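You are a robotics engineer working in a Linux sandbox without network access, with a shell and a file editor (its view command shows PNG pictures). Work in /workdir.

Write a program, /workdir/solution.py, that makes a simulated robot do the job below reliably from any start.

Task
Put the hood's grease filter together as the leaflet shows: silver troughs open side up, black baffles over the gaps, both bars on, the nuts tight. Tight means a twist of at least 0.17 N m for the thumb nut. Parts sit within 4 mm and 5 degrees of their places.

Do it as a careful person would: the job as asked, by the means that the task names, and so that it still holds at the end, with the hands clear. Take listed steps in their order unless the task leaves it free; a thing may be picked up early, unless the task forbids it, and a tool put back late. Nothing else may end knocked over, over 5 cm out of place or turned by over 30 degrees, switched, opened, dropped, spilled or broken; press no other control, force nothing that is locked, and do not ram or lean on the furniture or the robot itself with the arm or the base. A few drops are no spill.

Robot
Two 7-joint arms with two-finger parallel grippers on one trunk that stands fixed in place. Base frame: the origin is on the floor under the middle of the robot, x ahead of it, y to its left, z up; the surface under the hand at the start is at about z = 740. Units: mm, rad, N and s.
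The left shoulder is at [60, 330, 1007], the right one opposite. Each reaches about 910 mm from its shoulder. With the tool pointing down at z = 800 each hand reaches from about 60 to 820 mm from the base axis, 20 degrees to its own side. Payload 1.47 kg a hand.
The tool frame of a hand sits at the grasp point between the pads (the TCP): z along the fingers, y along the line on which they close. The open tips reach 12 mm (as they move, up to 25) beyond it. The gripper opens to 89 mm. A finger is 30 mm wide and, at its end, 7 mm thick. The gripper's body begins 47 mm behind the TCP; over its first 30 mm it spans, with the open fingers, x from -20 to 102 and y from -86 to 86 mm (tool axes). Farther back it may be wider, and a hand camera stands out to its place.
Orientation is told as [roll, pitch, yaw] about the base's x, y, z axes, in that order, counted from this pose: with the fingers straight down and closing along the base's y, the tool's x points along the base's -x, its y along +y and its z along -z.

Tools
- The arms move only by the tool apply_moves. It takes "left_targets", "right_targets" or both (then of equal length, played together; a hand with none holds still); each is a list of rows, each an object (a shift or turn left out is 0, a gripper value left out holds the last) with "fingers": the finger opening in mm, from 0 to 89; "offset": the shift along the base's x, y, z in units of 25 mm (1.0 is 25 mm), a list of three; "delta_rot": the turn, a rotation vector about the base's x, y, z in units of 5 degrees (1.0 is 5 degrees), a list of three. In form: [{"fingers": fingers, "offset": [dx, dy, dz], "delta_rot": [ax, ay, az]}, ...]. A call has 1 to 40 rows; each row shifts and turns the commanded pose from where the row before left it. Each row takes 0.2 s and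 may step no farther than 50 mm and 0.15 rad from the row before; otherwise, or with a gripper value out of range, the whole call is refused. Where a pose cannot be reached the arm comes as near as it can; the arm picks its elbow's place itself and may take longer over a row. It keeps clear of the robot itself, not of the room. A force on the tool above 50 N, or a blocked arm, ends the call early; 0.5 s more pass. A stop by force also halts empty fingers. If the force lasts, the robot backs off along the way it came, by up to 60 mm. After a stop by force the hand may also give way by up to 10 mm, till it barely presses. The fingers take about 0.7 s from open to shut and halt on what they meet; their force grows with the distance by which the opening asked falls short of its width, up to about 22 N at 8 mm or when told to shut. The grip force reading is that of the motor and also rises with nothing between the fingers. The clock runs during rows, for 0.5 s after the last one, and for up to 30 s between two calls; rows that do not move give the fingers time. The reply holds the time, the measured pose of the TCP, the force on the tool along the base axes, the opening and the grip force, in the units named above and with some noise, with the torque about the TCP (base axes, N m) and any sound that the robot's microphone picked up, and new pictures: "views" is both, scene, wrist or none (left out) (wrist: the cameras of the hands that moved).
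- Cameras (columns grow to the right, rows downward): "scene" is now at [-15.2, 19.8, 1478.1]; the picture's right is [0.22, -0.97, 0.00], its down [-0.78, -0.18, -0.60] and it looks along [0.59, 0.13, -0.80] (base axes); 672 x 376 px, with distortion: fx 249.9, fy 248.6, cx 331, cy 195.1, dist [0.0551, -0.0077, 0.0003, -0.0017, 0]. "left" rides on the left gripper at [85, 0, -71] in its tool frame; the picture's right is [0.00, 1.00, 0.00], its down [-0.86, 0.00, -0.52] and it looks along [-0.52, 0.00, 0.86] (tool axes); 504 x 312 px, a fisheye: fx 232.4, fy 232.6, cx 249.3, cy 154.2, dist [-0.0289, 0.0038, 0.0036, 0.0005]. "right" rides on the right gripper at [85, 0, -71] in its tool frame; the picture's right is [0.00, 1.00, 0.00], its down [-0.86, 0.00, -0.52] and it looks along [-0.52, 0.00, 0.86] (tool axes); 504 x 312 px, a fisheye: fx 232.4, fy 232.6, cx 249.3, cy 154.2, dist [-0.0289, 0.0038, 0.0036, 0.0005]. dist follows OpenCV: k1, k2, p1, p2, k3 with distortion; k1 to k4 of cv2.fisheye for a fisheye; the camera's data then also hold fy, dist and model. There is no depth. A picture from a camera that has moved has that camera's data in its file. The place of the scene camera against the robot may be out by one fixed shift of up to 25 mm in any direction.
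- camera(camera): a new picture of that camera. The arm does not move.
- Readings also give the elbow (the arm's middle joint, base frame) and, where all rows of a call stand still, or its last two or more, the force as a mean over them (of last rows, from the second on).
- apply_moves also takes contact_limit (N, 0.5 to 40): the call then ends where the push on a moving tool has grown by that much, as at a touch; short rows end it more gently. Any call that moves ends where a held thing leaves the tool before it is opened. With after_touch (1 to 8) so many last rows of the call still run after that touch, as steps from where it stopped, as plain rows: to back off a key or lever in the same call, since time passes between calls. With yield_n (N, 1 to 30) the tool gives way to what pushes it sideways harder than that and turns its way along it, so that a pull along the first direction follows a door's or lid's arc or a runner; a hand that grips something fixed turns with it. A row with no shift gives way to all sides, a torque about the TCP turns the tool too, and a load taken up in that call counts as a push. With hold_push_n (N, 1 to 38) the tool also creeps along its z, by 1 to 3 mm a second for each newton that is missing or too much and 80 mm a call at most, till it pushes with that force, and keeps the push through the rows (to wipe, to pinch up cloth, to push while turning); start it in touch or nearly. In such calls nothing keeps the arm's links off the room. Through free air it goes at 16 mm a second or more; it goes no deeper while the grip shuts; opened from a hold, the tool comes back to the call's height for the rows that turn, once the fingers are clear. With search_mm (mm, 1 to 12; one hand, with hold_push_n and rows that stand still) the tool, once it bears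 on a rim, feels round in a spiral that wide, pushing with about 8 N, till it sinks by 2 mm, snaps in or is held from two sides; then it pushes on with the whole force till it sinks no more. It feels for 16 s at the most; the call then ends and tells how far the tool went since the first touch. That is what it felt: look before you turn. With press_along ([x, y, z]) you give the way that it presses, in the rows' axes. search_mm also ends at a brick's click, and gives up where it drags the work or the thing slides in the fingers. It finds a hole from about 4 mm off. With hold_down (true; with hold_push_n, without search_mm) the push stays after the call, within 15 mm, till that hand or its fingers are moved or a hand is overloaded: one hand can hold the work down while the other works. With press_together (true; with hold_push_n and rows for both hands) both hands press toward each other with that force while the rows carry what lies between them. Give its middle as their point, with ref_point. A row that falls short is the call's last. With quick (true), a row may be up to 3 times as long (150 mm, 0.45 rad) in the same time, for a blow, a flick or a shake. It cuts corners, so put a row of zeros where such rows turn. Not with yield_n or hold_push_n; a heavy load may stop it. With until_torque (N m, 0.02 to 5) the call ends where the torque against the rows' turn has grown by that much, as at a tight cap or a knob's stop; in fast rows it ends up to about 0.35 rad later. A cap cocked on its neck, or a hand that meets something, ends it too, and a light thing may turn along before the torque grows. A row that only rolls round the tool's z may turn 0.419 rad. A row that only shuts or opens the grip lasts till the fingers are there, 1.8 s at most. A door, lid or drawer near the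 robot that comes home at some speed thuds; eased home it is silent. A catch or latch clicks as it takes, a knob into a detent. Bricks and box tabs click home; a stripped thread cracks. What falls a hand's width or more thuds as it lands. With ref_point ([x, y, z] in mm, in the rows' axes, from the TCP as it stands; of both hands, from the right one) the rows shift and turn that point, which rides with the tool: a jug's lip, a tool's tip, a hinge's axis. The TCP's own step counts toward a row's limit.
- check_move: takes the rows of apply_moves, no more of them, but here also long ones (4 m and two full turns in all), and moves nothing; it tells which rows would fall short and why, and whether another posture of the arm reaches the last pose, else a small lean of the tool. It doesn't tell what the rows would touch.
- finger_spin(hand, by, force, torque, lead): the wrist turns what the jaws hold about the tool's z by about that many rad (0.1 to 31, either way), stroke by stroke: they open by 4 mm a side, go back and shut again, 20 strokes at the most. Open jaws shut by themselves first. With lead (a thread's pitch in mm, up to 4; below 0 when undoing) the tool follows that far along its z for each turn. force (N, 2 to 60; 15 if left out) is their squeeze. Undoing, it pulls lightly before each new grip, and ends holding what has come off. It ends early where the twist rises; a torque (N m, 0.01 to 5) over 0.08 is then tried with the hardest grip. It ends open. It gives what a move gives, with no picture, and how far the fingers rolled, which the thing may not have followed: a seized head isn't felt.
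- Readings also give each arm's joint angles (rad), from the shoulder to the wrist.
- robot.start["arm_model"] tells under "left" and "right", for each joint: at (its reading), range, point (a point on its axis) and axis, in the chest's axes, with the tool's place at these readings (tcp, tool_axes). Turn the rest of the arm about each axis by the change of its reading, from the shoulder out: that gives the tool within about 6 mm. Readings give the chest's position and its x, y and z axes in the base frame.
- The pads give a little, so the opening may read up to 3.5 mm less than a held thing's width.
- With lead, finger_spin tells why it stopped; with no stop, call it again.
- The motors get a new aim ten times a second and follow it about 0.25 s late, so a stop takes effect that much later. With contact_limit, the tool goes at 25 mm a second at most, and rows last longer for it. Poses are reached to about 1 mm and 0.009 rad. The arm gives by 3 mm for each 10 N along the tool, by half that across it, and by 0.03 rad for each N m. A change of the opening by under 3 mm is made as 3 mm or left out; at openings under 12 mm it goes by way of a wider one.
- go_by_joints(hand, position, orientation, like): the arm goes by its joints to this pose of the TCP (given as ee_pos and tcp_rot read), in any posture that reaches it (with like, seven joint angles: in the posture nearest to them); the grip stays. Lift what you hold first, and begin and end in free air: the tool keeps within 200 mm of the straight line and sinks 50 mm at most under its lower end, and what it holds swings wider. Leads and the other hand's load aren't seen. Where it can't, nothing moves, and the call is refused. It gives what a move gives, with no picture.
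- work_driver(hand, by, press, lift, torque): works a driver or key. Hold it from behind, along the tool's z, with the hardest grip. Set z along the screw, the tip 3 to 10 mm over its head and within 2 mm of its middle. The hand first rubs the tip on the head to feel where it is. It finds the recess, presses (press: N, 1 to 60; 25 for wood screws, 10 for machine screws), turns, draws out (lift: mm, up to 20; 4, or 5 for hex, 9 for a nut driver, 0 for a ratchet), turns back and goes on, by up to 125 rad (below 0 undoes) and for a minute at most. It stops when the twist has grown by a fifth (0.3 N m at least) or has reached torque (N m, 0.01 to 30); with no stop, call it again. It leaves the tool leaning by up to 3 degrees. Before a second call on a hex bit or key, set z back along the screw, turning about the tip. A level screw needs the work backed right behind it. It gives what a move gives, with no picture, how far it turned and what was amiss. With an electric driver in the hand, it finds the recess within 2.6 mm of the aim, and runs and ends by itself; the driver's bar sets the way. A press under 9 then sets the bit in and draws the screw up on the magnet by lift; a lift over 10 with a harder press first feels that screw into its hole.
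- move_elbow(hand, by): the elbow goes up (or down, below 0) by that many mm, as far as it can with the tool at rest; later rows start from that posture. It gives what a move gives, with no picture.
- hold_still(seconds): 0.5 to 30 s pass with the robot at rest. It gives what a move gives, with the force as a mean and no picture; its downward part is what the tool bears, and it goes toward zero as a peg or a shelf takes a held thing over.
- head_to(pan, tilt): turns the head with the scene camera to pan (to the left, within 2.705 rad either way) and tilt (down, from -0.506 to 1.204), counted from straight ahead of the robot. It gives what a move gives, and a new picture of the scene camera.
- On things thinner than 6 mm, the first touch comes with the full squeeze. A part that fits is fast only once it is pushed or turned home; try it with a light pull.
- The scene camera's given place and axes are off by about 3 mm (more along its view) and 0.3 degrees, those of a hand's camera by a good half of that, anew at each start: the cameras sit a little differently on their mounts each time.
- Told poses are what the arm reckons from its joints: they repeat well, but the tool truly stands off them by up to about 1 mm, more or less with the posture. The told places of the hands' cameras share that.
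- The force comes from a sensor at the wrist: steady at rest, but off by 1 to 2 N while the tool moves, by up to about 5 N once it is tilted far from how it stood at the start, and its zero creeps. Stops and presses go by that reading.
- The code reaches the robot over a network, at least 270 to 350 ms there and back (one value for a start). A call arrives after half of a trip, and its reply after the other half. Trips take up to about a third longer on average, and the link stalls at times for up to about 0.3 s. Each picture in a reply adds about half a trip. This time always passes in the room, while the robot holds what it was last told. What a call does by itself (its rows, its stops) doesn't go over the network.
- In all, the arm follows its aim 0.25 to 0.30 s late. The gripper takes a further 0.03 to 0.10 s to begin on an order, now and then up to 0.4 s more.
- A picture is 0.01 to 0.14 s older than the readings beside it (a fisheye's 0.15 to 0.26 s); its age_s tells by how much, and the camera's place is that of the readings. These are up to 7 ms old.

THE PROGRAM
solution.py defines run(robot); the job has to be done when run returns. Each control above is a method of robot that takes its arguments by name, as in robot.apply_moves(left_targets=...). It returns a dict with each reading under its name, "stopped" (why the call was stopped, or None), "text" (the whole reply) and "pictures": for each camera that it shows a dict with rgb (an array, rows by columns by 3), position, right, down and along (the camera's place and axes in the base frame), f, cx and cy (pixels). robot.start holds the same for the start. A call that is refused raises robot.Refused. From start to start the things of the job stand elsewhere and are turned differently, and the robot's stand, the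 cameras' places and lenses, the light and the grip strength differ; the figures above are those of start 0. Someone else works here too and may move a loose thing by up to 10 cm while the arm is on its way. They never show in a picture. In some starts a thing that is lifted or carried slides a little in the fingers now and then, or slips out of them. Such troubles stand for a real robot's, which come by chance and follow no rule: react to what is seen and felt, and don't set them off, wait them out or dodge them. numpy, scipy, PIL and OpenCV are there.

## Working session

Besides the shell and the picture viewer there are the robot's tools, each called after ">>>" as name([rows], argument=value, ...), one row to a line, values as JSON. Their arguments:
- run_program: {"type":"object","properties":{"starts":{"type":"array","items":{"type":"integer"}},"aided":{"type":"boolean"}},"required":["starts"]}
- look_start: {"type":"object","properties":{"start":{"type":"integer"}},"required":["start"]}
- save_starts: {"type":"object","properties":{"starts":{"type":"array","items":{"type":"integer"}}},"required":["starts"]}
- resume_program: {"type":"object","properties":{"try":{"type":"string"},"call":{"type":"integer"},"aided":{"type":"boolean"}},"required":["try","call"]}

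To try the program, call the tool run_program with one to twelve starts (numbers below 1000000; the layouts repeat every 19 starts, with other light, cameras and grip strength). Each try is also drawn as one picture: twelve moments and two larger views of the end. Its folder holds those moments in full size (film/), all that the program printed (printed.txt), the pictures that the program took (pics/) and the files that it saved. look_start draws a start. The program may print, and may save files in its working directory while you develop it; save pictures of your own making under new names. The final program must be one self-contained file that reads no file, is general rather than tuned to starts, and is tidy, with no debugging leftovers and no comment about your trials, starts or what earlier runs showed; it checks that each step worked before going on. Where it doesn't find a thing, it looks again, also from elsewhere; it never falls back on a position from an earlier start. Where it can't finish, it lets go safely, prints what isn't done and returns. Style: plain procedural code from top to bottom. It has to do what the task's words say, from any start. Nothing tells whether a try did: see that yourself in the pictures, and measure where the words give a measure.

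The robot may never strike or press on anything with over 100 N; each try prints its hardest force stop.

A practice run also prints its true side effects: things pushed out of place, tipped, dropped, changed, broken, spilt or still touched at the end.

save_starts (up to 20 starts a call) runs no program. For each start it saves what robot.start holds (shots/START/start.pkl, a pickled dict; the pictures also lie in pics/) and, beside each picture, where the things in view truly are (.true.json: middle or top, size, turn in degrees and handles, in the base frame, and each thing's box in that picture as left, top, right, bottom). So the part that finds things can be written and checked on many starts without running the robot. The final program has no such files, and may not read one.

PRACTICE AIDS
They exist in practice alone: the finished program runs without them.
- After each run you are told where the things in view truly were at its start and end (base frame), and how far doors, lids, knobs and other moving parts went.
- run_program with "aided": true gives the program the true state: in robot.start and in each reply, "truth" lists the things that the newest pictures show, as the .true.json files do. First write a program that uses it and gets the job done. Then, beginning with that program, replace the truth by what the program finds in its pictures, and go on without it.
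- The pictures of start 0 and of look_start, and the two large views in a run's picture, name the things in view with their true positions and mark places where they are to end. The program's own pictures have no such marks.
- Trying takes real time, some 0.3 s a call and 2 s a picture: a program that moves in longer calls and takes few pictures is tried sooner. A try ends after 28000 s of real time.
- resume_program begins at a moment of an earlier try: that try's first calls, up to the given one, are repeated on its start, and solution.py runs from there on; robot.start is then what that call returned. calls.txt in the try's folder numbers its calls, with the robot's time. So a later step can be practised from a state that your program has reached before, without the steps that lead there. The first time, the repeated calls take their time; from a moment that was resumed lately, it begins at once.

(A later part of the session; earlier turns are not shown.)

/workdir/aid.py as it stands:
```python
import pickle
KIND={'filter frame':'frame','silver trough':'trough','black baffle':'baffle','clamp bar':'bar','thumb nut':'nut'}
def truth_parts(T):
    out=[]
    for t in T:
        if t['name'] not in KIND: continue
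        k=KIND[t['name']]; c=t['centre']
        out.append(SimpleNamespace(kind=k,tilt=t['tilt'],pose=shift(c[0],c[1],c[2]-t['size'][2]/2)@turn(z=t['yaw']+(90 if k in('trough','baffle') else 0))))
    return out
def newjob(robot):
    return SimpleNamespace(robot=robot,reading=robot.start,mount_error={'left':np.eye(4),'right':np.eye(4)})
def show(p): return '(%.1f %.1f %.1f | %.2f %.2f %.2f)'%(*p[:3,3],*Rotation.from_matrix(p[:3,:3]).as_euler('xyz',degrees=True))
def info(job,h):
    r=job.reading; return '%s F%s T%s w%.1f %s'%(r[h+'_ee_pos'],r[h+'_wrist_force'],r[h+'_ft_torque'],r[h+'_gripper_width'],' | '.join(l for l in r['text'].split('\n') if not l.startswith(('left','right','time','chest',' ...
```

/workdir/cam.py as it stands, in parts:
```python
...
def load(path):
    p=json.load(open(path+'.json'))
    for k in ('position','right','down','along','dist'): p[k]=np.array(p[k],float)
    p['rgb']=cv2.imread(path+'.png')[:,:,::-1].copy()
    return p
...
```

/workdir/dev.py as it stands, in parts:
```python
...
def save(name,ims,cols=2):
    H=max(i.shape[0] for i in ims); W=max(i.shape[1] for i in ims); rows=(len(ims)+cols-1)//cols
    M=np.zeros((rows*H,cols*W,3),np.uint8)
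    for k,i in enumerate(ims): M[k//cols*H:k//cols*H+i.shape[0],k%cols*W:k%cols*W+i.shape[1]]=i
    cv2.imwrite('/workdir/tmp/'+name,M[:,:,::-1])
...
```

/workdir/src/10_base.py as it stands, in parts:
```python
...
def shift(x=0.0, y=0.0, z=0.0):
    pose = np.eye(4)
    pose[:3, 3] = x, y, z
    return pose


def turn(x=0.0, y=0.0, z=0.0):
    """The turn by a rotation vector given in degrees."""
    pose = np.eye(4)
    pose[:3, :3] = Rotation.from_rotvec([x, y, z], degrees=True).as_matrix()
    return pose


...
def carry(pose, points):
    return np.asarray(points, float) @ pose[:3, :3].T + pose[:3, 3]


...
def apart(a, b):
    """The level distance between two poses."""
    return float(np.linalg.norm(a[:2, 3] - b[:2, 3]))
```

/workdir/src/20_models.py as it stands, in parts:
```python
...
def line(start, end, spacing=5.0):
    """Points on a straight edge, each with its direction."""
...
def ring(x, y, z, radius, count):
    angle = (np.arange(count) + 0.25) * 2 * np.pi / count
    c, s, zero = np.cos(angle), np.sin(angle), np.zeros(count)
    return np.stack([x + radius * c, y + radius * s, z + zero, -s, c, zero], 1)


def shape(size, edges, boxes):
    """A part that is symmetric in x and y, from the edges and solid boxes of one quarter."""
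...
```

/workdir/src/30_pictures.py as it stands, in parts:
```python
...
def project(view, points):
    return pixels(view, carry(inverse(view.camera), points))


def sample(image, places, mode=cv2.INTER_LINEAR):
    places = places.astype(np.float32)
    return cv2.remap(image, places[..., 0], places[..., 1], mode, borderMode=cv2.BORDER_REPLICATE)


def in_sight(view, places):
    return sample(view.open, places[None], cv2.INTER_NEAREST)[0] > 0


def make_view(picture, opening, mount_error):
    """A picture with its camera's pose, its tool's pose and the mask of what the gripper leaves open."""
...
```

>>> run_program(starts=[0,1,3,4,8,9,10,11,13,14,17,18], aided=true)

```text
start 0: the program ran to its end; ended at 119 s after 60 calls; force stops 0; side effects: none; picture: runs/017_start0/film.png
truly, at the start (base frame, mm): filter frame middle [611.0, 87.0, 759.0], turned 93.0 degrees; silver trough middle [544.0, 354.0, 756.0], turned 1.0 degrees; silver trough middle [854.0, 432.0, 748.0], turned 177.0 degrees; silver trough middle [664.0, 357.0, 756.0], turned 1.0 degrees; silver trough middle [724.0, 358.0, 756.0], turned 1.0 degrees; silver trough middle [784.0, 359.0, 756.0], turned 1.0 degrees; black baffle middle [608.0, -185.0, 755.0], turned 2.0 degrees; black baffle middle [668.0, -183.0, 755.0], turned 2.0 degrees; black baffle middle [728.0, -181.0, 755.0], turned 2.0 degrees; black baffle middle [788.0, -180.0, 755.0], turned 2.0 degrees; clamp bar middle [666.0, 495.0, 759.0], turned 1.0 degrees; clamp bar middle [678.0, -321.0, 759.0], turned 2.0 degrees; thumb nut middle [559.0, -99.0, 755.0], turned 116.0 degrees; thumb nut middle [505.0, -157.0, 751.0], turned 136.0 degrees; thumb nut middle [543.0, -236.0, 755.0], turned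 80.0 degrees; thumb nut middle [509.0, -322.0, 749.0], turned 71.0 degrees
truly, at the end (base frame, mm): filter frame middle [611.0, 87.0, 759.0], turned 93.0 degrees; silver trough middle [544.0, 354.0, 756.0], turned 1.0 degrees; silver trough middle [854.0, 432.0, 748.0], turned 177.0 degrees; silver trough middle [664.0, 357.0, 756.0], turned 1.0 degrees; silver trough middle [724.0, 358.0, 756.0], turned 1.0 degrees; silver trough middle [784.0, 359.0, 756.0], turned 1.0 degrees; black baffle middle [608.0, -185.0, 755.0], turned 2.0 degrees; black baffle middle [668.0, -183.0, 755.0], turned 2.0 degrees; black baffle middle [728.0, -181.0, 755.0], turned 2.0 degrees; black baffle middle [788.0, -180.0, 755.0], turned 2.0 degrees; clamp bar middle [666.0, 495.0, 759.0], turned 1.0 degrees; clamp bar middle [678.0, -321.0, 759.0], turned 2.0 degrees; thumb nut middle [559.0, -99.0, 755.0], turned 116.0 degrees; thumb nut middle [505.0, -157.0, 751.0], turned 136.0 degrees; thumb nut middle [543.0, -236.0, 755.0], turned 80.0 degrees; thumb nut middle [509.0, -322.0, 749.0], turned 71.0 degrees

start 1: the program ran to its end; ended at 121 s after 60 calls; force stops 0; side effects: none; picture: runs/017_start1/film.png
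truly, at the start (base frame, mm): filter frame middle [581.0, 11.0, 759.0], turned 10.0 degrees; silver trough middle [458.0, 247.0, 755.0], turned -146.0 degrees; silver trough middle [565.0, 265.0, 756.0], turned 0.0 degrees; silver trough middle [625.0, 265.0, 756.0], turned 0.0 degrees; silver trough middle [685.0, 265.0, 756.0], turned 0.0 degrees; silver trough middle [745.0, 265.0, 756.0], turned 0.0 degrees; black baffle middle [565.0, -240.0, 755.0], turned -176.0 degrees; black baffle middle [615.0, -283.0, 755.0], turned 1.0 degrees; black baffle middle [673.0, -243.0, 755.0], turned -174.0 degrees; black baffle middle [735.0, -279.0, 755.0], turned 1.0 degrees; clamp bar middle [630.0, 403.0, 759.0], turned 0.0 degrees; clamp bar middle [623.0, -420.0, 759.0], turned 1.0 degrees; thumb nut middle [678.0, -370.0, 755.0], turned -179.0 degrees; thumb nut middle [494.0, -261.0, 755.0], turned -89.0 degrees; thumb nut middle [446.0, -259.0, 752.0], turned -86.0 degrees; thumb nut middle [478.0, -354.0, 755.0], turned -174.0 degrees
truly, at the end (base frame, mm): filter frame middle [581.0, 11.0, 759.0], turned 10.0 degrees; silver trough middle [458.0, 247.0, 755.0], turned -146.0 degrees; silver trough middle [565.0, 265.0, 756.0], turned 0.0 degrees; silver trough middle [625.0, 265.0, 756.0], turned 0.0 degrees; silver trough middle [685.0, 265.0, 756.0], turned 0.0 degrees; silver trough middle [745.0, 265.0, 756.0], turned 0.0 degrees; black baffle middle [565.0, -240.0, 755.0], turned -176.0 degrees; black baffle middle [615.0, -283.0, 755.0], turned 1.0 degrees; black baffle middle [673.0, -243.0, 755.0], turned -174.0 degrees; black baffle middle [735.0, -279.0, 755.0], turned 1.0 degrees; clamp bar middle [630.0, 403.0, 759.0], turned 0.0 degrees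; clamp bar middle [623.0, -420.0, 759.0], turned 1.0 degrees; thumb nut middle [678.0, -370.0, 755.0], turned -179.0 degrees; thumb nut middle [494.0, -261.0, 755.0], turned -89.0 degrees; thumb nut middle [446.0, -259.0, 752.0], turned -86.0 degrees; thumb nut middle [478.0, -354.0, 755.0], turned -174.0 degrees

start 3: the program ran to its end; ended at 120 s after 60 calls; force stops 0; side effects: none; picture: runs/017_start3/film.png
truly, at the start (base frame, mm): filter frame middle [682.0, 91.0, 759.0], turned -84.0 degrees; silver trough middle [605.0, 365.0, 756.0], turned 0.0 degrees; silver trough middle [665.0, 365.0, 756.0], turned 0.0 degrees; silver trough middle [725.0, 365.0, 756.0], turned 0.0 degrees; silver trough middle [785.0, 365.0, 756.0], turned 0.0 degrees; silver trough middle [851.0, 442.0, 756.0], turned 15.0 degrees; black baffle middle [646.0, -183.0, 755.0], turned 0.0 degrees; black baffle middle [706.0, -182.0, 755.0], turned 0.0 degrees; black baffle middle [766.0, -182.0, 755.0], turned 0.0 degrees; black baffle middle [826.0, -181.0, 755.0], turned 0.0 degrees; clamp bar middle [627.0, 510.0, 759.0], turned -175.0 degrees; clamp bar middle [770.0, -323.0, 759.0], turned 175.0 degrees; thumb nut middle [586.0, -103.0, 755.0], turned -90.0 degrees; thumb nut middle [897.0, -230.0, 747.0], turned 94.0 degrees; thumb nut middle [573.0, -190.0, 755.0], turned -46.0 degrees; thumb nut middle [587.0, -268.0, 755.0], turned -90.0 degrees
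truly, at the end (base frame, mm): filter frame middle [682.0, 91.0, 759.0], turned -84.0 degrees; silver trough middle [605.0, 365.0, 756.0], turned 0.0 degrees; silver trough middle [665.0, 365.0, 756.0], turned 0.0 degrees; silver trough middle [725.0, 365.0, 756.0], turned 0.0 degrees; silver trough middle [785.0, 365.0, 756.0], turned 0.0 degrees; silver trough middle [851.0, 442.0, 756.0], turned 15.0 degrees; black baffle middle [646.0, -183.0, 755.0], turned 0.0 degrees; black baffle middle [706.0, -182.0, 755.0], turned 0.0 degrees; black baffle middle [766.0, -182.0, 755.0], turned 0.0 degrees; black baffle middle [826.0, -181.0, 755.0], turned 0.0 degrees; clamp bar middle [627.0, 510.0, 759.0], turned -175.0 degrees; clamp bar middle [770.0, -323.0, 759.0], turned 175.0 degrees; thumb nut middle [586.0, -103.0, 755.0], turned -90.0 degrees; thumb nut middle [897.0, -230.0, 747.0], turned 94.0 degrees; thumb nut middle [573.0, -190.0, 755.0], turned -46.0 degrees; thumb nut middle [587.0, -268.0, 755.0], turned -90.0 degrees

start 4: the program ran to its end; ended at 128 s after 60 calls; force stops 0; side effects: none; picture: runs/017_start4/film.png
truly, at the start (base frame, mm): filter frame middle [629.0, 41.0, 759.0], turned -170.0 degrees; silver trough middle [502.0, 320.0, 756.0], turned -1.0 degrees; silver trough middle [562.0, 320.0, 756.0], turned -1.0 degrees; silver trough middle [622.0, 319.0, 756.0], turned -1.0 degrees; silver trough middle [797.0, 377.0, 753.0], turned 2.0 degrees; silver trough middle [742.0, 318.0, 756.0], turned -1.0 degrees; black baffle middle [538.0, -240.0, 755.0], turned 8.0 degrees; black baffle middle [597.0, -232.0, 755.0], turned 8.0 degrees; black baffle middle [657.0, -224.0, 755.0], turned 8.0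 degrees; black baffle middle [725.0, -217.0, 755.0], turned -176.0 degrees; clamp bar middle [628.0, 457.0, 759.0], turned -1.0 degrees; clamp bar middle [621.0, -368.0, 759.0], turned 8.0 degrees; thumb nut middle [459.0, -180.0, 755.0], turned -30.0 degrees; thumb nut middle [475.0, -223.0, 755.0], turned -82.0 degrees; thumb nut middle [494.0, -283.0, 755.0], turned -165.0 degrees; thumb nut middle [453.0, -372.0, 751.0], turned 11.0 degrees
truly, at the end (base frame, mm): filter frame middle [629.0, 41.0, 759.0], turned -170.0 degrees; silver trough middle [502.0, 320.0, 756.0], turned -1.0 degrees; silver trough middle [562.0, 320.0, 756.0], turned -1.0 degrees; silver trough middle [622.0, 319.0, 756.0], turned -1.0 degrees; silver trough middle [797.0, 377.0, 753.0], turned 2.0 degrees; silver trough middle [742.0, 318.0, 756.0], turned -1.0 degrees; black baffle middle [538.0, -240.0, 755.0], turned 8.0 degrees; black baffle middle [597.0, -232.0, 755.0], turned 8.0 degrees; black baffle middle [657.0, -224.0, 755.0], turned 8.0 degrees; black baffle middle [725.0, -217.0, 755.0], turned -176.0 degrees; clamp bar middle [628.0, 457.0, 759.0], turned -1.0 degrees; clamp bar middle [621.0, -368.0, 759.0], turned 8.0 degrees; thumb nut middle [459.0, -180.0, 755.0], turned -30.0 degrees; thumb nut middle [475.0, -223.0, 755.0], turned -82.0 degrees; thumb nut middle [494.0, -283.0, 755.0], turned -165.0 degrees; thumb nut middle [453.0, -372.0, 751.0], turned 11.0 degrees

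start 8: the program ran to its end; ended at 122 s after 60 calls; force stops 0; side effects: none; picture: runs/017_start8/film.png
truly, at the start (base frame, mm): filter frame middle [582.0, 44.0, 759.0], turned -7.0 degrees; silver trough middle [454.0, 329.0, 752.0], turned 0.0 degrees; silver trough middle [550.0, 286.0, 756.0], turned 3.0 degrees; silver trough middle [625.0, 315.0, 756.0], turned 0.0 degrees; silver trough middle [685.0, 315.0, 756.0], turned 0.0 degrees; silver trough middle [765.0, 265.0, 756.0], turned 176.0 degrees; black baffle middle [565.0, -235.0, 755.0], turned 0.0 degrees; black baffle middle [625.0, -235.0, 755.0], turned 0.0 degrees; black baffle middle [685.0, -235.0, 755.0], turned 0.0 degrees; black baffle middle [745.0, -235.0, 755.0], turned 0.0 degrees; clamp bar middle [630.0, 453.0, 759.0], turned 0.0 degrees; clamp bar middle [630.0, -373.0, 759.0], turned 0.0 degrees; thumb nut middle [459.0, -120.0, 747.0], turned -118.0 degrees; thumb nut middle [473.0, -230.0, 755.0], turned -126.0 degrees; thumb nut middle [463.0, -293.0, 751.0], turned 168.0 degrees; thumb nut middle [509.0, -156.0, 755.0], turned 57.0 degrees
truly, at the end (base frame, mm): filter frame middle [582.0, 44.0, 759.0], turned -7.0 degrees; silver trough middle [454.0, 329.0, 752.0], turned 0.0 degrees; silver trough middle [550.0, 286.0, 756.0], turned 3.0 degrees; silver trough middle [625.0, 315.0, 756.0], turned 0.0 degrees; silver trough middle [685.0, 315.0, 756.0], turned 0.0 degrees; silver trough middle [765.0, 265.0, 756.0], turned 176.0 degrees; black baffle middle [565.0, -235.0, 755.0], turned 0.0 degrees; black baffle middle [625.0, -235.0, 755.0], turned 0.0 degrees; black baffle middle [685.0, -235.0, 755.0], turned 0.0 degrees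; black baffle middle [745.0, -235.0, 755.0], turned 0.0 degrees; clamp bar middle [630.0, 453.0, 759.0], turned 0.0 degrees; clamp bar middle [630.0, -373.0, 759.0], turned 0.0 degrees; thumb nut middle [459.0, -120.0, 747.0], turned -118.0 degrees; thumb nut middle [473.0, -230.0, 755.0], turned -126.0 degrees; thumb nut middle [463.0, -293.0, 751.0], turned 168.0 degrees; thumb nut middle [509.0, -156.0, 755.0], turned 57.0 degrees

start 9: the program ran to its end; ended at 127 s after 60 calls; force stops 0; side effects: none; picture: runs/017_start9/film.png
truly, at the start (base frame, mm): filter frame middle [608.0, -64.0, 759.0], turned -92.0 degrees; silver trough middle [470.0, 208.0, 756.0], turned 4.0 degrees; silver trough middle [530.0, 213.0, 756.0], turned 4.0 degrees; silver trough middle [590.0, 217.0, 756.0], turned 4.0 degrees; silver trough middle [649.0, 222.0, 756.0], turned 4.0 degrees; silver trough middle [709.0, 227.0, 756.0], turned 4.0 degrees; black baffle middle [557.0, -328.0, 755.0], turned -3.0 degrees; black baffle middle [617.0, -331.0, 755.0], turned -3.0 degrees; black baffle middle [677.0, -334.0, 755.0], turned -3.0 degrees; black baffle middle [737.0, -337.0, 755.0], turned -3.0 degrees; clamp bar middle [646.0, 353.0, 759.0], turned -1.0 degrees; clamp bar middle [615.0, -469.0, 759.0], turned -3.0 degrees; thumb nut middle [485.0, -234.0, 755.0], turned 10.0 degrees; thumb nut middle [444.0, -288.0, 752.0], turned -84.0 degrees; thumb nut middle [517.0, -307.0, 755.0], turned -92.0 degrees; thumb nut middle [493.0, -410.0, 755.0], turned -93.0 degrees
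truly, at the end (base frame, mm): filter frame middle [608.0, -64.0, 759.0], turned -92.0 degrees; silver trough middle [470.0, 208.0, 756.0], turned 4.0 degrees; silver trough middle [530.0, 213.0, 756.0], turned 4.0 degrees; silver trough middle [590.0, 217.0, 756.0], turned 4.0 degrees; silver trough middle [649.0, 222.0, 756.0], turned 4.0 degrees; silver trough middle [709.0, 227.0, 756.0], turned 4.0 degrees; black baffle middle [557.0, -328.0, 755.0], turned -3.0 degrees; black baffle middle [617.0, -331.0, 755.0], turned -3.0 degrees; black baffle middle [677.0, -334.0, 755.0], turned -3.0 degrees; black baffle middle [737.0, -337.0, 755.0], turned -3.0 degrees; clamp bar middle [646.0, 353.0, 759.0], turned -1.0 degrees; clamp bar middle [615.0, -469.0, 759.0], turned -3.0 degrees; thumb nut middle [485.0, -234.0, 755.0], turned 10.0 degrees; thumb nut middle [444.0, -288.0, 752.0], turned -84.0 degrees; thumb nut middle [517.0, -307.0, 755.0], turned -92.0 degrees; thumb nut middle [493.0, -410.0, 755.0], turned -93.0 degrees

start 10: the program ran to its end; ended at 124 s after 60 calls; force stops 0; side effects: none; picture: runs/017_start10/film.png
truly, at the start (base frame, mm): filter frame middle [572.0, 46.0, 759.0], turned -94.0 degrees; silver trough middle [487.0, 311.0, 756.0], turned 3.0 degrees; silver trough middle [547.0, 314.0, 756.0], turned 3.0 degrees; silver trough middle [607.0, 317.0, 756.0], turned 3.0 degrees; silver trough middle [667.0, 320.0, 756.0], turned 3.0 degrees; silver trough middle [727.0, 323.0, 756.0], turned 3.0 degrees; black baffle middle [561.0, -223.0, 755.0], turned 0.0 degrees; black baffle middle [621.0, -223.0, 755.0], turned 0.0 degrees; black baffle middle [681.0, -223.0, 755.0], turned 0.0 degrees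; black baffle middle [741.0, -224.0, 755.0], turned 0.0 degrees; clamp bar middle [605.0, 455.0, 759.0], turned 3.0 degrees; clamp bar middle [625.0, -361.0, 759.0], turned 0.0 degrees; thumb nut middle [501.0, -142.0, 755.0], turned -90.0 degrees; thumb nut middle [459.0, -208.0, 752.0], turned 159.0 degrees; thumb nut middle [458.0, -134.0, 751.0], turned 98.0 degrees; thumb nut middle [466.0, -300.0, 755.0], turned -90.0 degrees
truly, at the end (base frame, mm): filter frame middle [572.0, 46.0, 759.0], turned -94.0 degrees; silver trough middle [487.0, 311.0, 756.0], turned 3.0 degrees; silver trough middle [547.0, 314.0, 756.0], turned 3.0 degrees; silver trough middle [607.0, 317.0, 756.0], turned 3.0 degrees; silver trough middle [667.0, 320.0, 756.0], turned 3.0 degrees; silver trough middle [727.0, 323.0, 756.0], turned 3.0 degrees; black baffle middle [561.0, -223.0, 755.0], turned 0.0 degrees; black baffle middle [621.0, -223.0, 755.0], turned 0.0 degrees; black baffle middle [681.0, -223.0, 755.0], turned 0.0 degrees; black baffle middle [741.0, -224.0, 755.0], turned 0.0 degrees; clamp bar middle [605.0, 455.0, 759.0], turned 3.0 degrees; clamp bar middle [625.0, -361.0, 759.0], turned 0.0 degrees; thumb nut middle [501.0, -142.0, 755.0], turned -90.0 degrees; thumb nut middle [459.0, -208.0, 752.0], turned 159.0 degrees; thumb nut middle [458.0, -134.0, 751.0], turned 98.0 degrees; thumb nut middle [466.0, -300.0, 755.0], turned -90.0 degrees

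start 11: the program ran to its end; ended at 106 s after 60 calls; force stops 0; side effects: none; picture: runs/017_start11/film.png
truly, at the start (base frame, mm): filter frame middle [620.0, 1.0, 759.0], turned -173.0 degrees; silver trough middle [505.0, 315.0, 756.0], turned 0.0 degrees; silver trough middle [565.0, 315.0, 756.0], turned 0.0 degrees; silver trough middle [625.0, 315.0, 756.0], turned 0.0 degrees; silver trough middle [685.0, 315.0, 756.0], turned 0.0 degrees; silver trough middle [745.0, 315.0, 756.0], turned 0.0 degrees; black baffle middle [559.0, -238.0, 755.0], turned 0.0 degrees; black baffle middle [619.0, -238.0, 755.0], turned 0.0 degrees; black baffle middle [679.0, -238.0, 755.0], turned 0.0 degrees; black baffle middle [739.0, -238.0, 755.0], turned 0.0 degrees; clamp bar middle [630.0, 453.0, 759.0], turned 0.0 degrees; clamp bar middle [624.0, -376.0, 759.0], turned 0.0 degrees; thumb nut middle [467.0, -283.0, 755.0], turned -171.0 degrees; thumb nut middle [792.0, -344.0, 751.0], turned 86.0 degrees; thumb nut middle [792.0, -243.0, 751.0], turned 123.0 degrees; thumb nut middle [471.0, -179.0, 755.0], turned -60.0 degrees
truly, at the end (base frame, mm): filter frame middle [620.0, 1.0, 759.0], turned -173.0 degrees; silver trough middle [505.0, 315.0, 756.0], turned 0.0 degrees; silver trough middle [565.0, 315.0, 756.0], turned 0.0 degrees; silver trough middle [625.0, 315.0, 756.0], turned 0.0 degrees; silver trough middle [685.0, 315.0, 756.0], turned 0.0 degrees; silver trough middle [745.0, 315.0, 756.0], turned 0.0 degrees; black baffle middle [559.0, -238.0, 755.0], turned 0.0 degrees; black baffle middle [619.0, -238.0, 755.0], turned 0.0 degrees; black baffle middle [679.0, -238.0, 755.0], turned 0.0 degrees;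 black baffle middle [739.0, -238.0, 755.0], turned 0.0 degrees; clamp bar middle [630.0, 453.0, 759.0], turned 0.0 degrees; clamp bar middle [624.0, -376.0, 759.0], turned 0.0 degrees; thumb nut middle [467.0, -283.0, 755.0], turned -171.0 degrees; thumb nut middle [792.0, -344.0, 751.0], turned 86.0 degrees; thumb nut middle [792.0, -243.0, 751.0], turned 123.0 degrees; thumb nut middle [471.0, -179.0, 755.0], turned -60.0 degrees

start 13: the program ran to its end; ended at 120 s after 60 calls; force stops 0; side effects: none; picture: runs/017_start13/film.png
truly, at the start (base frame, mm): filter frame middle [613.0, 25.0, 759.0], turned 179.0 degrees; silver trough middle [485.0, 275.0, 756.0], turned -2.0 degrees; silver trough middle [545.0, 274.0, 756.0], turned -2.0 degrees; silver trough middle [605.0, 272.0, 756.0], turned -2.0 degrees; silver trough middle [665.0, 270.0, 756.0], turned -2.0 degrees; silver trough middle [725.0, 269.0, 756.0], turned -2.0 degrees; black baffle middle [550.0, -232.0, 755.0], turned -3.0 degrees; black baffle middle [610.0, -235.0, 755.0], turned -3.0 degrees; black baffle middle [670.0, -238.0, 755.0], turned -3.0 degrees; black baffle middle [730.0, -242.0, 755.0], turned -3.0 degrees; clamp bar middle [613.0, 410.0, 759.0], turned -2.0 degrees; clamp bar middle [607.0, -373.0, 759.0], turned -3.0 degrees; thumb nut middle [500.0, -295.0, 755.0], turned 100.0 degrees; thumb nut middle [787.0, -205.0, 750.0], turned 80.0 degrees; thumb nut middle [453.0, -128.0, 751.0], turned -104.0 degrees; thumb nut middle [460.0, -201.0, 755.0], turned 123.0 degrees
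truly, at the end (base frame, mm): filter frame middle [613.0, 25.0, 759.0], turned 179.0 degrees; silver trough middle [485.0, 275.0, 756.0], turned -2.0 degrees; silver trough middle [545.0, 274.0, 756.0], turned -2.0 degrees; silver trough middle [605.0, 272.0, 756.0], turned -2.0 degrees; silver trough middle [665.0, 270.0, 756.0], turned -2.0 degrees; silver trough middle [725.0, 269.0, 756.0], turned -2.0 degrees; black baffle middle [550.0, -232.0, 755.0], turned -3.0 degrees; black baffle middle [610.0, -235.0, 755.0], turned -3.0 degrees; black baffle middle [670.0, -238.0, 755.0], turned -3.0 degrees; black baffle middle [730.0, -242.0, 755.0], turned -3.0 degrees; clamp bar middle [613.0, 410.0, 759.0], turned -2.0 degrees; clamp bar middle [607.0, -373.0, 759.0], turned -3.0 degrees; thumb nut middle [500.0, -295.0, 755.0], turned 100.0 degrees; thumb nut middle [787.0, -205.0, 750.0], turned 80.0 degrees; thumb nut middle [453.0, -128.0, 751.0], turned -104.0 degrees; thumb nut middle [460.0, -201.0, 755.0], turned 123.0 degrees

start 14: the program ran to its end; ended at 120 s after 60 calls; force stops 0; side effects: none; picture: runs/017_start14/film.png
truly, at the start (base frame, mm): filter frame middle [658.0, 43.0, 759.0], turned -88.0 degrees; silver trough middle [535.0, 319.0, 756.0], turned -2.0 degrees; silver trough middle [595.0, 317.0, 756.0], turned -2.0 degrees; silver trough middle [655.0, 315.0, 756.0], turned -2.0 degrees; silver trough middle [714.0, 313.0, 756.0], turned -2.0 degrees; silver trough middle [774.0, 311.0, 756.0], turned -2.0 degrees; black baffle middle [615.0, -235.0, 755.0], turned 0.0 degrees; black baffle middle [675.0, -235.0, 755.0], turned 0.0 degrees; black baffle middle [735.0, -235.0, 755.0], turned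 0.0 degrees; black baffle middle [812.0, -208.0, 755.0], turned -176.0 degrees; clamp bar middle [664.0, 453.0, 759.0], turned -2.0 degrees; clamp bar middle [680.0, -373.0, 759.0], turned 0.0 degrees; thumb nut middle [512.0, -170.0, 751.0], turned 94.0 degrees; thumb nut middle [500.0, -229.0, 752.0], turned 94.0 degrees; thumb nut middle [535.0, -276.0, 755.0], turned 136.0 degrees; thumb nut middle [511.0, -336.0, 749.0], turned 153.0 degrees
truly, at the end (base frame, mm): filter frame middle [658.0, 43.0, 759.0], turned -88.0 degrees; silver trough middle [535.0, 319.0, 756.0], turned -2.0 degrees; silver trough middle [595.0, 317.0, 756.0], turned -2.0 degrees; silver trough middle [655.0, 315.0, 756.0], turned -2.0 degrees; silver trough middle [714.0, 313.0, 756.0], turned -2.0 degrees; silver trough middle [774.0, 311.0, 756.0], turned -2.0 degrees; black baffle middle [615.0, -235.0, 755.0], turned 0.0 degrees; black baffle middle [675.0, -235.0, 755.0], turned 0.0 degrees; black baffle middle [735.0, -235.0, 755.0], turned 0.0 degrees; black baffle middle [812.0, -208.0, 755.0], turned -176.0 degrees; clamp bar middle [664.0, 453.0, 759.0], turned -2.0 degrees; clamp bar middle [680.0, -373.0, 759.0], turned 0.0 degrees; thumb nut middle [512.0, -170.0, 751.0], turned 94.0 degrees; thumb nut middle [500.0, -229.0, 752.0], turned 94.0 degrees; thumb nut middle [535.0, -276.0, 755.0], turned 136.0 degrees; thumb nut middle [511.0, -336.0, 749.0], turned 153.0 degrees

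start 17: the program ran to its end; ended at 120 s after 60 calls; force stops 0; side effects: none; picture: runs/017_start17/film.png
truly, at the start (base frame, mm): filter frame middle [640.0, 140.0, 759.0], turned -90.0 degrees; silver trough middle [517.0, 396.0, 756.0], turned -150.0 degrees; silver trough middle [615.0, 415.0, 756.0], turned 0.0 degrees; silver trough middle [662.0, 397.0, 756.0], turned -178.0 degrees; silver trough middle [735.0, 415.0, 756.0], turned 0.0 degrees; silver trough middle [795.0, 415.0, 756.0], turned 0.0 degrees; black baffle middle [601.0, -137.0, 755.0], turned -2.0 degrees; black baffle middle [661.0, -139.0, 755.0], turned -2.0 degrees; black baffle middle [721.0, -141.0, 755.0], turned -2.0 degrees; black baffle middle [781.0, -143.0, 755.0], turned -2.0 degrees; clamp bar middle [680.0, 553.0, 759.0], turned 0.0 degrees; clamp bar middle [661.0, -277.0, 759.0], turned -2.0 degrees; thumb nut middle [539.0, -32.0, 755.0], turned -92.0 degrees; thumb nut middle [537.0, -93.0, 755.0], turned 9.0 degrees; thumb nut middle [509.0, -173.0, 755.0], turned 122.0 degrees; thumb nut middle [517.0, -220.0, 755.0], turned 88.0 degrees
truly, at the end (base frame, mm): filter frame middle [640.0, 140.0, 759.0], turned -90.0 degrees; silver trough middle [517.0, 396.0, 756.0], turned -150.0 degrees; silver trough middle [615.0, 415.0, 756.0], turned 0.0 degrees; silver trough middle [662.0, 397.0, 756.0], turned -178.0 degrees; silver trough middle [735.0, 415.0, 756.0], turned 0.0 degrees; silver trough middle [795.0, 415.0, 756.0], turned 0.0 degrees; black baffle middle [601.0, -137.0, 755.0], turned -2.0 degrees; black baffle middle [661.0, -139.0, 755.0], turned -2.0 degrees; black baffle middle [721.0, -141.0, 755.0], turned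 -2.0 degrees; black baffle middle [781.0, -143.0, 755.0], turned -2.0 degrees; clamp bar middle [680.0, 553.0, 759.0], turned 0.0 degrees; clamp bar middle [661.0, -277.0, 759.0], turned -2.0 degrees; thumb nut middle [539.0, -32.0, 755.0], turned -92.0 degrees; thumb nut middle [537.0, -93.0, 755.0], turned 9.0 degrees; thumb nut middle [509.0, -173.0, 755.0], turned 122.0 degrees; thumb nut middle [517.0, -220.0, 755.0], turned 88.0 degrees

start 18: the program ran to its end; ended at 122 s after 60 calls; force stops 0; side effects: none; picture: runs/017_start18/film.png
truly, at the start (base frame, mm): filter frame middle [590.0, 40.0, 759.0], turned -90.0 degrees; silver trough middle [492.0, 302.0, 756.0], turned 2.0 degrees; silver trough middle [552.0, 305.0, 756.0], turned 2.0 degrees; silver trough middle [612.0, 307.0, 756.0], turned 2.0 degrees; silver trough middle [672.0, 310.0, 756.0], turned 2.0 degrees; silver trough middle [732.0, 313.0, 756.0], turned 2.0 degrees; black baffle middle [553.0, -222.0, 755.0], turned -3.0 degrees; black baffle middle [613.0, -225.0, 755.0], turned -3.0 degrees; black baffle middle [673.0, -229.0, 755.0], turned -3.0 degrees; black baffle middle [733.0, -233.0, 755.0], turned -3.0 degrees; clamp bar middle [611.0, 445.0, 759.0], turned 2.0 degrees; clamp bar middle [610.0, -363.0, 759.0], turned -3.0 degrees; thumb nut middle [448.0, -144.0, 752.0], turned 91.0 degrees; thumb nut middle [467.0, -266.0, 755.0], turned -161.0 degrees; thumb nut middle [493.0, -315.0, 755.0], turned -5.0 degrees; thumb nut middle [446.0, -188.0, 752.0], turned -98.0 degrees
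truly, at the end (base frame, mm): filter frame middle [590.0, 40.0, 759.0], turned -90.0 degrees; silver trough middle [492.0, 302.0, 756.0], turned 2.0 degrees; silver trough middle [552.0, 305.0, 756.0], turned 2.0 degrees; silver trough middle [612.0, 307.0, 756.0], turned 2.0 degrees; silver trough middle [672.0, 310.0, 756.0], turned 2.0 degrees; silver trough middle [732.0, 313.0, 756.0], turned 2.0 degrees; black baffle middle [553.0, -222.0, 755.0], turned -3.0 degrees; black baffle middle [613.0, -225.0, 755.0], turned -3.0 degrees; black baffle middle [673.0, -229.0, 755.0], turned -3.0 degrees; black baffle middle [733.0, -233.0, 755.0], turned -3.0 degrees; clamp bar middle [611.0, 445.0, 759.0], turned 2.0 degrees; clamp bar middle [610.0, -363.0, 759.0], turned -3.0 degrees; thumb nut middle [448.0, -144.0, 752.0], turned 91.0 degrees; thumb nut middle [467.0, -266.0, 755.0], turned -161.0 degrees; thumb nut middle [493.0, -315.0, 755.0], turned -5.0 degrees; thumb nut middle [446.0, -188.0, 752.0], turned -98.0 degrees
```

```bash
cd /workdir && cat >> dev.py <<'EOF'
DATA={int(p.split('start')[1].split('/')[0]):p for p in sorted(glob.glob('/workdir/runs/*/data.pkl'))}
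def data(n): return pickle.load(open(DATA[n],'rb'))
def views_of(L): return [make_view(p,w,np.eye(4)) for h,p,w,t in L]
exec(open('/workdir/aid.py').read())
def put(im,txt):
    im=im.copy(); cv2.putText(im,str(txt),(3,14),0,0.45,(0,255,0),1); return im
EOF
python3 -c "
exec(open('dev.py').read())
D=data(13); V=views_of(D['survey'])
save('m.png',[put(v.rgb,k) for k,v in enumerate(V) if k in(1,3,4,6,7,8)],2)
"
```

```text
(no output)
```

View /workdir/tmp/m.png

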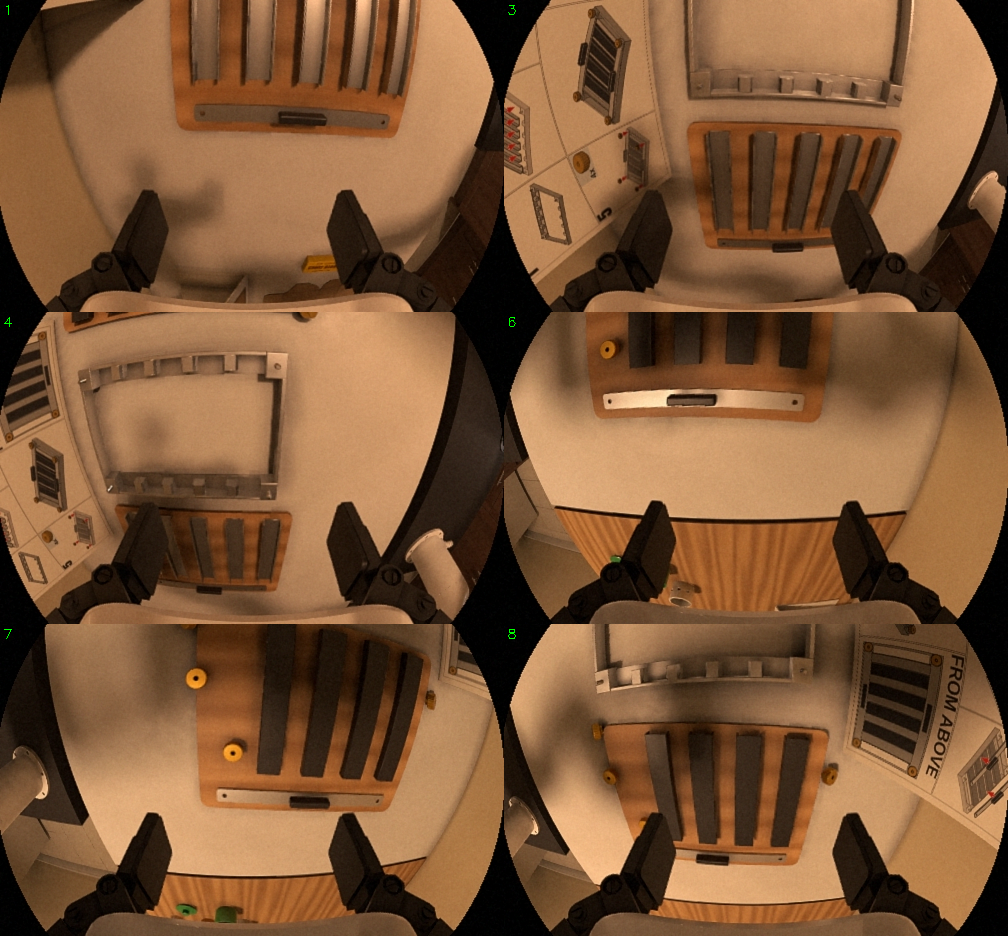

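```bash
cd /workdir && cat > an8.py <<'EOF'
exec(open('dev.py').read())
def plane_img(v,pose,us,vs):
    U,W=np.meshgrid(us,vs); P=carry(pose,np.stack([U,W,0*U],-1)); uv=project(v,P)
    return sample(v.log,uv),sample(v.open,uv,cv2.INTER_NEAREST)>0
def sweep(V,x,yaw,lean,y0):
    pose=shift(x,y0,740)@turn(z=yaw-90)@turn(x=90-lean)
    I=[];M=[]
    for v in V:
        im,m=plane_img(v,pose,np.arange(-260,260,3.),np.arange(0,240,3.)); g=im.mean(2); g=cv2.GaussianBlur(g,(0,0),1)-cv2.GaussianBlur(g,(0,0),4)
        m=cv2.erode(m.astype(np.uint8),np.ones((7,7)))>0; I.append(g*m); M.append(m)
    I=np.array(I); M=np.array(M); n=M.sum(0); s=I.sum(0); q=(I**2).sum(0)
    return (s**2-q).sum()/((q*(n-1)).sum()+1e-9),pose
from scipy.optimize import minimize
ims=[]
for n in (13,3,9,17,4,0):
    D=data(n); V=views_of(D['survey']); V=[V[k] for k in (2,3,4,7,8,9)]; fr=[p for p in truth_parts(D['truth']) if p.kind=='frame'][0]; y0=fr.pose[1,3]
    best=max((sweep(V,x,0,l,y0)[0],x,l) for x in range(760,920,6) for l in (10,15,20,25,30))
    r=minimize(lambda p:-sweep(V,p[0],p[1],p[2],y0)[0],[best[1],0,best[2]],method='Nelder-Mead',options=dict(initial_simplex=np.array([best[1],0,best[2]])+np.vstack([np.zeros(3),np.diag([4,2,2])]),xatol=.2,fatol=1e-3))
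    print(n,best,r.x.round(1),-r.fun,fr.pose[:2,3]); pose=sweep(V,*r.x,y0)[1]
    L=[plane_img(v,pose,np.arange(-300,300,1.5),np.arange(340,-30,-1.5)) for v in V]
    A=np.array([np.where(m[...,None],np.exp(i)-20,np.nan) for i,m in L]); ims.append(put(np.nan_to_num(np.nanmedian(A,0)).clip(0,255).astype(np.uint8),n))
save('m.png',ims,3)
EOF
time python3 an8.py 2>&1 | grep -v Warn
```

```text
  A=np.array([np.where(m[...,None],np.exp(i)-20,np.nan) for i,m in L]); ims.append(put(np.nan_to_num(np.nanmedian(A,0)).clip(0,255).astype(np.uint8),n))
13 (np.float64(0.911883678670734), 802, 30) [ 8.028e+02 -7.000e-01  3.010e+01] 0.9166044688721381 [613.  25.]
3 (np.float64(0.8775374053431643), 898, 30) [ 8.964e+02 -5.000e-01  3.150e+01] 0.8789393945928629 [682.  91.]
9 (np.float64(0.9219389141319813), 802, 30) [800.5  -1.3  31.4] 0.9460038023867142 [608. -64.]
17 (np.float64(0.938456276060972), 850, 30) [852.3  -1.   29.4] 0.9420864593785967 [640. 140.]
4 (np.float64(0.8053480722659743), 796, 30) [7.911e+02 6.000e-01 3.170e+01] 0.8113541044958311 [629.  41.]
0 (np.float64(0.903199739389029), 850, 30) [8.506e+02 7.000e-01 3.040e+01] 0.9165130402781022 [611.  87.]
real	0m8.082s
user	0m8.147s
sys	0m0.146s
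```

View /workdir/tmp/m.png

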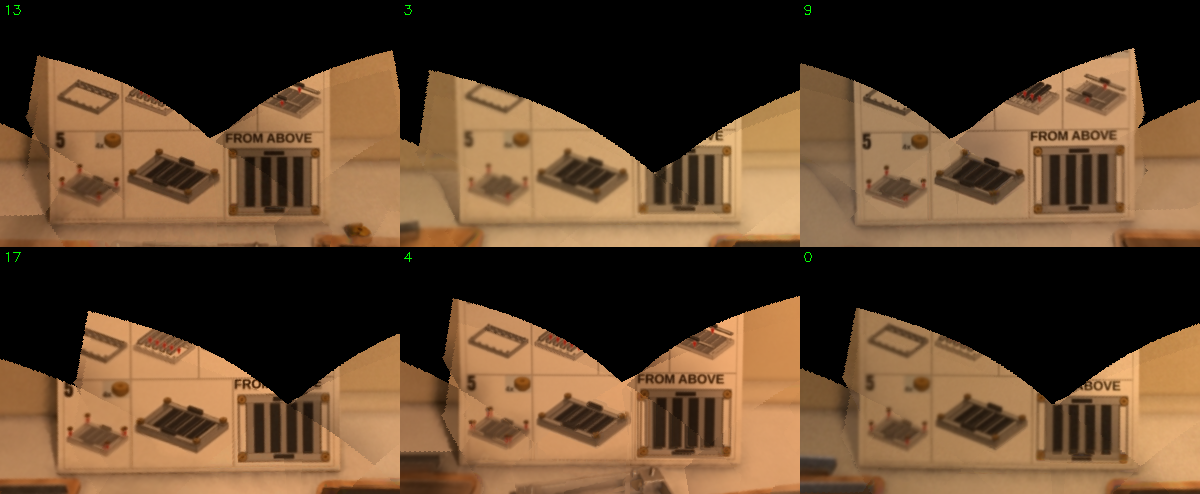

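```bash
cd /workdir && cat > an9.py <<'EOF'
exec(open('dev.py').read())
S={}
def grab(v,P):
    uv=project(v,P); ok=in_sight(v,uv)
    return np.log(cv2.GaussianBlur(v.rgb.astype(np.float32),(0,0),.8)+3)[np.round(uv[ok,1]).astype(int),np.round(uv[ok,0]).astype(int)]
for n in DATA:
    D=data(n); V=views_of(D['survey']); parts=truth_parts(D['truth']); out={}
    for h in (0,1):
      for v in V[5*h:5*h+5]:
        g=np.mgrid[300:420:10,-450:450:10].reshape(2,-1).T; P=np.c_[g,np.full(len(g),740)]; P=P[np.linalg.norm(P[:,:2]-v.camera[:2,3],axis=1)<380]
        t=grab(v,P)
        if len(t)<20: continue
        t=np.median(t,0); out.setdefault('tab%d'%h,[]).append(t[None])
        for p in parts:
            if apart(p.pose,v.camera)>260: continue
            if p.kind=='nut': P=carry(p.pose,ring(0,0,12,7,8)[:,:3])
            elif p.kind in('trough','baffle'):
                P=carry(p.pose,line((-80,0,14),(80,0,14))[:,:3])
                if p.kind=='baffle' and p.pose[0,3]<700 and p.pose[0,3]>600: out.setdefault('wood',[]).append(grab(v,P+(30,0,-14))-t)
            elif p.kind=='bar': P=carry(p.pose,line((50,0,5),(110,0,5))[:,:3])
            else: continue
            c=grab(v,P)
            if len(c): out.setdefault(p.kind,[]).append(np.median(c-t,0)[None])
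    s='%2d '%n
    for k in ('tab0','tab1','wood','nut','trough','baffle'):
        c=np.vstack(out[k]); f=np.c_[c[:,1],c[:,0]-c[:,1],c[:,1]-c[:,2]]
        if k[:3]=='tab': s+=' %s %.1f %.2f %.2f'%(k,*np.median(f,0))
        else:
            lo,hi=np.percentile(f,[8,92],axis=0); s+=' |%s L%.1f..%.1f'%(k[:3],lo[0],hi[0])+(' u%.2f..%.2f v%.2f..%.2f'%(lo[1],hi[1],lo[2],hi[2]) if k!='baffle' else '')
    print(s.replace('0.','.'))
EOF
python3 an9.py
```

```text
 0  tab0 5.0 .25 .33 tab1 4.9 .28 .41 |woo L-1.4..-.3 u.22...34 v.29...67 |nut L-.9..-.1 u.23...36 v1.02..1.53 |tro L-.8..-.3 u-.06...04 v-.15...03 |baf L-1.5..-1.0
 1  tab0 5.2 .25 .31 tab1 4.9 .30 .36 |woo L-1...-.2 u.22...29 v.28...44 |nut L-.9..-.0 u.13...39 v.61..1.67 |tro L-.7..-.0 u-.14...04 v-.2..-.00 |baf L-1.7..-.9
10  tab0 5.0 .30 .40 tab1 4.9 .28 .38 |woo L-1.5..-.3 u.22...33 v.29...70 |nut L-.9...3 u.06...33 v.55..1.61 |tro L-1...-.2 u.0...05 v-.03...08 |baf L-1.8..-1.0
11  tab0 5.1 .25 .29 tab1 4.9 .33 .43 |woo L-1.1..-.3 u.23...30 v.29...48 |nut L-.7...1 u.11...29 v.67..1.35 |tro L-.6..-.2 u-.05...06 v-.11...07 |baf L-1.6..-1.1
13  tab0 5.0 .30 .36 tab1 4.8 .30 .37 |woo L-1.4..-.2 u.22...33 v.29...68 |nut L-.7...2 u.17...29 v.96..1.35 |tro L-1.1..-.3 u.02...07 v-.05...08 |baf L-1.7..-.9
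14  tab0 5.0 .24 .28 tab1 5.0 .30 .36 |woo L-1.2..-.1 u.2...29 v.3...47 |nut L-1.1..-.2 u.21...38 v.92..1.54 |tro L-.7..-.2 u-.06...04 v-.14...03 |baf L-1.5..-.9
17  tab0 5.1 .30 .35 tab1 4.9 .29 .36 |woo L-1.6..-.4 u.24...38 v.3...76 |nut L-.7...2 u.11...30 v.61..1.28 |tro L-1.1..-.5 u.02...07 v-.01...11 |baf L-1.6..-1.2
18  tab0 5.1 .26 .31 tab1 4.9 .31 .40 |woo L-1.3..-.3 u.22...30 v.31...53 |nut L-.9...2 u.08...31 v.47..1.25 |tro L-.7..-.1 u-.06...06 v-.12...05 |baf L-1.7..-1.0
 3  tab0 5.2 .22 .34 tab1 5.0 .22 .37 |woo L-1.4..-.1 u.19...33 v.25...68 |nut L-.8..-.2 u.24...33 v1.04..1.69 |tro L-1...-.5 u.02...04 v-.01...06 |baf L-1.4..-.8
 4  tab0 5.0 .30 .35 tab1 4.9 .33 .38 |woo L-1.3..-.2 u.23...34 v.33...68 |nut L-.8...3 u-.0...33 v.41..1.54 |tro L-.9..-.3 u.01...05 v-.03...07 |baf L-1.7..-.9
 8  tab0 5.1 .28 .33 tab1 4.9 .31 .40 |woo L-1.2..-.3 u.24...31 v.32...50 |nut L-.7...3 u-.02...29 v.24..1.35 |tro L-.7..-.3 u-.05...06 v-.11...05 |baf L-1.7..-1.1
 9  tab0 4.9 .19 .25 tab1 5.0 .26 .31 |woo L-1.5..-.5 u.24...32 v.27...48 |nut L-.8...2 u-.02...33 v.35..1.33 |tro L-.6..-.0 u-.17...05 v-.21...03 |baf L-1.9..-.7
```

```bash
cd /workdir && cat > an10.py <<'EOF'
exec(open('dev.py').read())
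CELL=2.0
def overhead(views,grid,z):
    edge=0; colour=0; total=1e-6
    P=np.dstack([grid,np.full(grid.shape[:2],z)])
    for v in views:
        uv=project(v,P); d=np.linalg.norm(P-v.camera[:3,3],axis=2)
        w=sample(v.open,uv,cv2.INTER_NEAREST)*((v.camera[2,3]-z)/d)**2*(250/d)**2
        im=sample(v.log,uv); gx,gy=cv2.Sobel(im,-1,0,1,scale=.25),cv2.Sobel(im,-1,1,0,scale=.25)
        g=gx+1j*gy
        edge=edge+w*(g**2).mean(2)/((abs(g)**2).mean(2)+0.06**2); total=total+w
        c=np.log(sample(cv2.GaussianBlur(v.rgb.astype(np.float32),(0,0),.8),uv)+3)
        colour=colour+w[...,None]*np.dstack([c[...,0],c[...,0]-c[...,1],c[...,1]-c[...,2]])
    return edge/(total+0.03),colour/total[...,None],total
grid=np.dstack(np.meshgrid(np.arange(200,1000,CELL),np.arange(-650,700,CELL),indexing='ij'))
ims=[]
import time
for n in (8,3):
    D=data(n); V=views_of(D['survey']); t=time.time()
    Z,C,W=overhead(V,grid,759); print(time.time()-t)
    hsv=np.dstack([(np.angle(Z)%(2*np.pi))/2/np.pi*180,np.full(Z.shape,200),abs(Z)*255]).astype(np.uint8)
    u,v=C[...,1]-.28,C[...,2]-.35
    ims+=[cv2.cvtColor(hsv,cv2.COLOR_HSV2RGB)[::-1,::-1],(np.dstack([u*2,(v-1.6*u)*1.5,(C[...,0]-4)/3]).clip(0,1)*255).astype(np.uint8)[::-1,::-1]]
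save('m.png',ims,2)
EOF
python3 an10.py
```

```text
0.36280274391174316
0.3237154483795166
```

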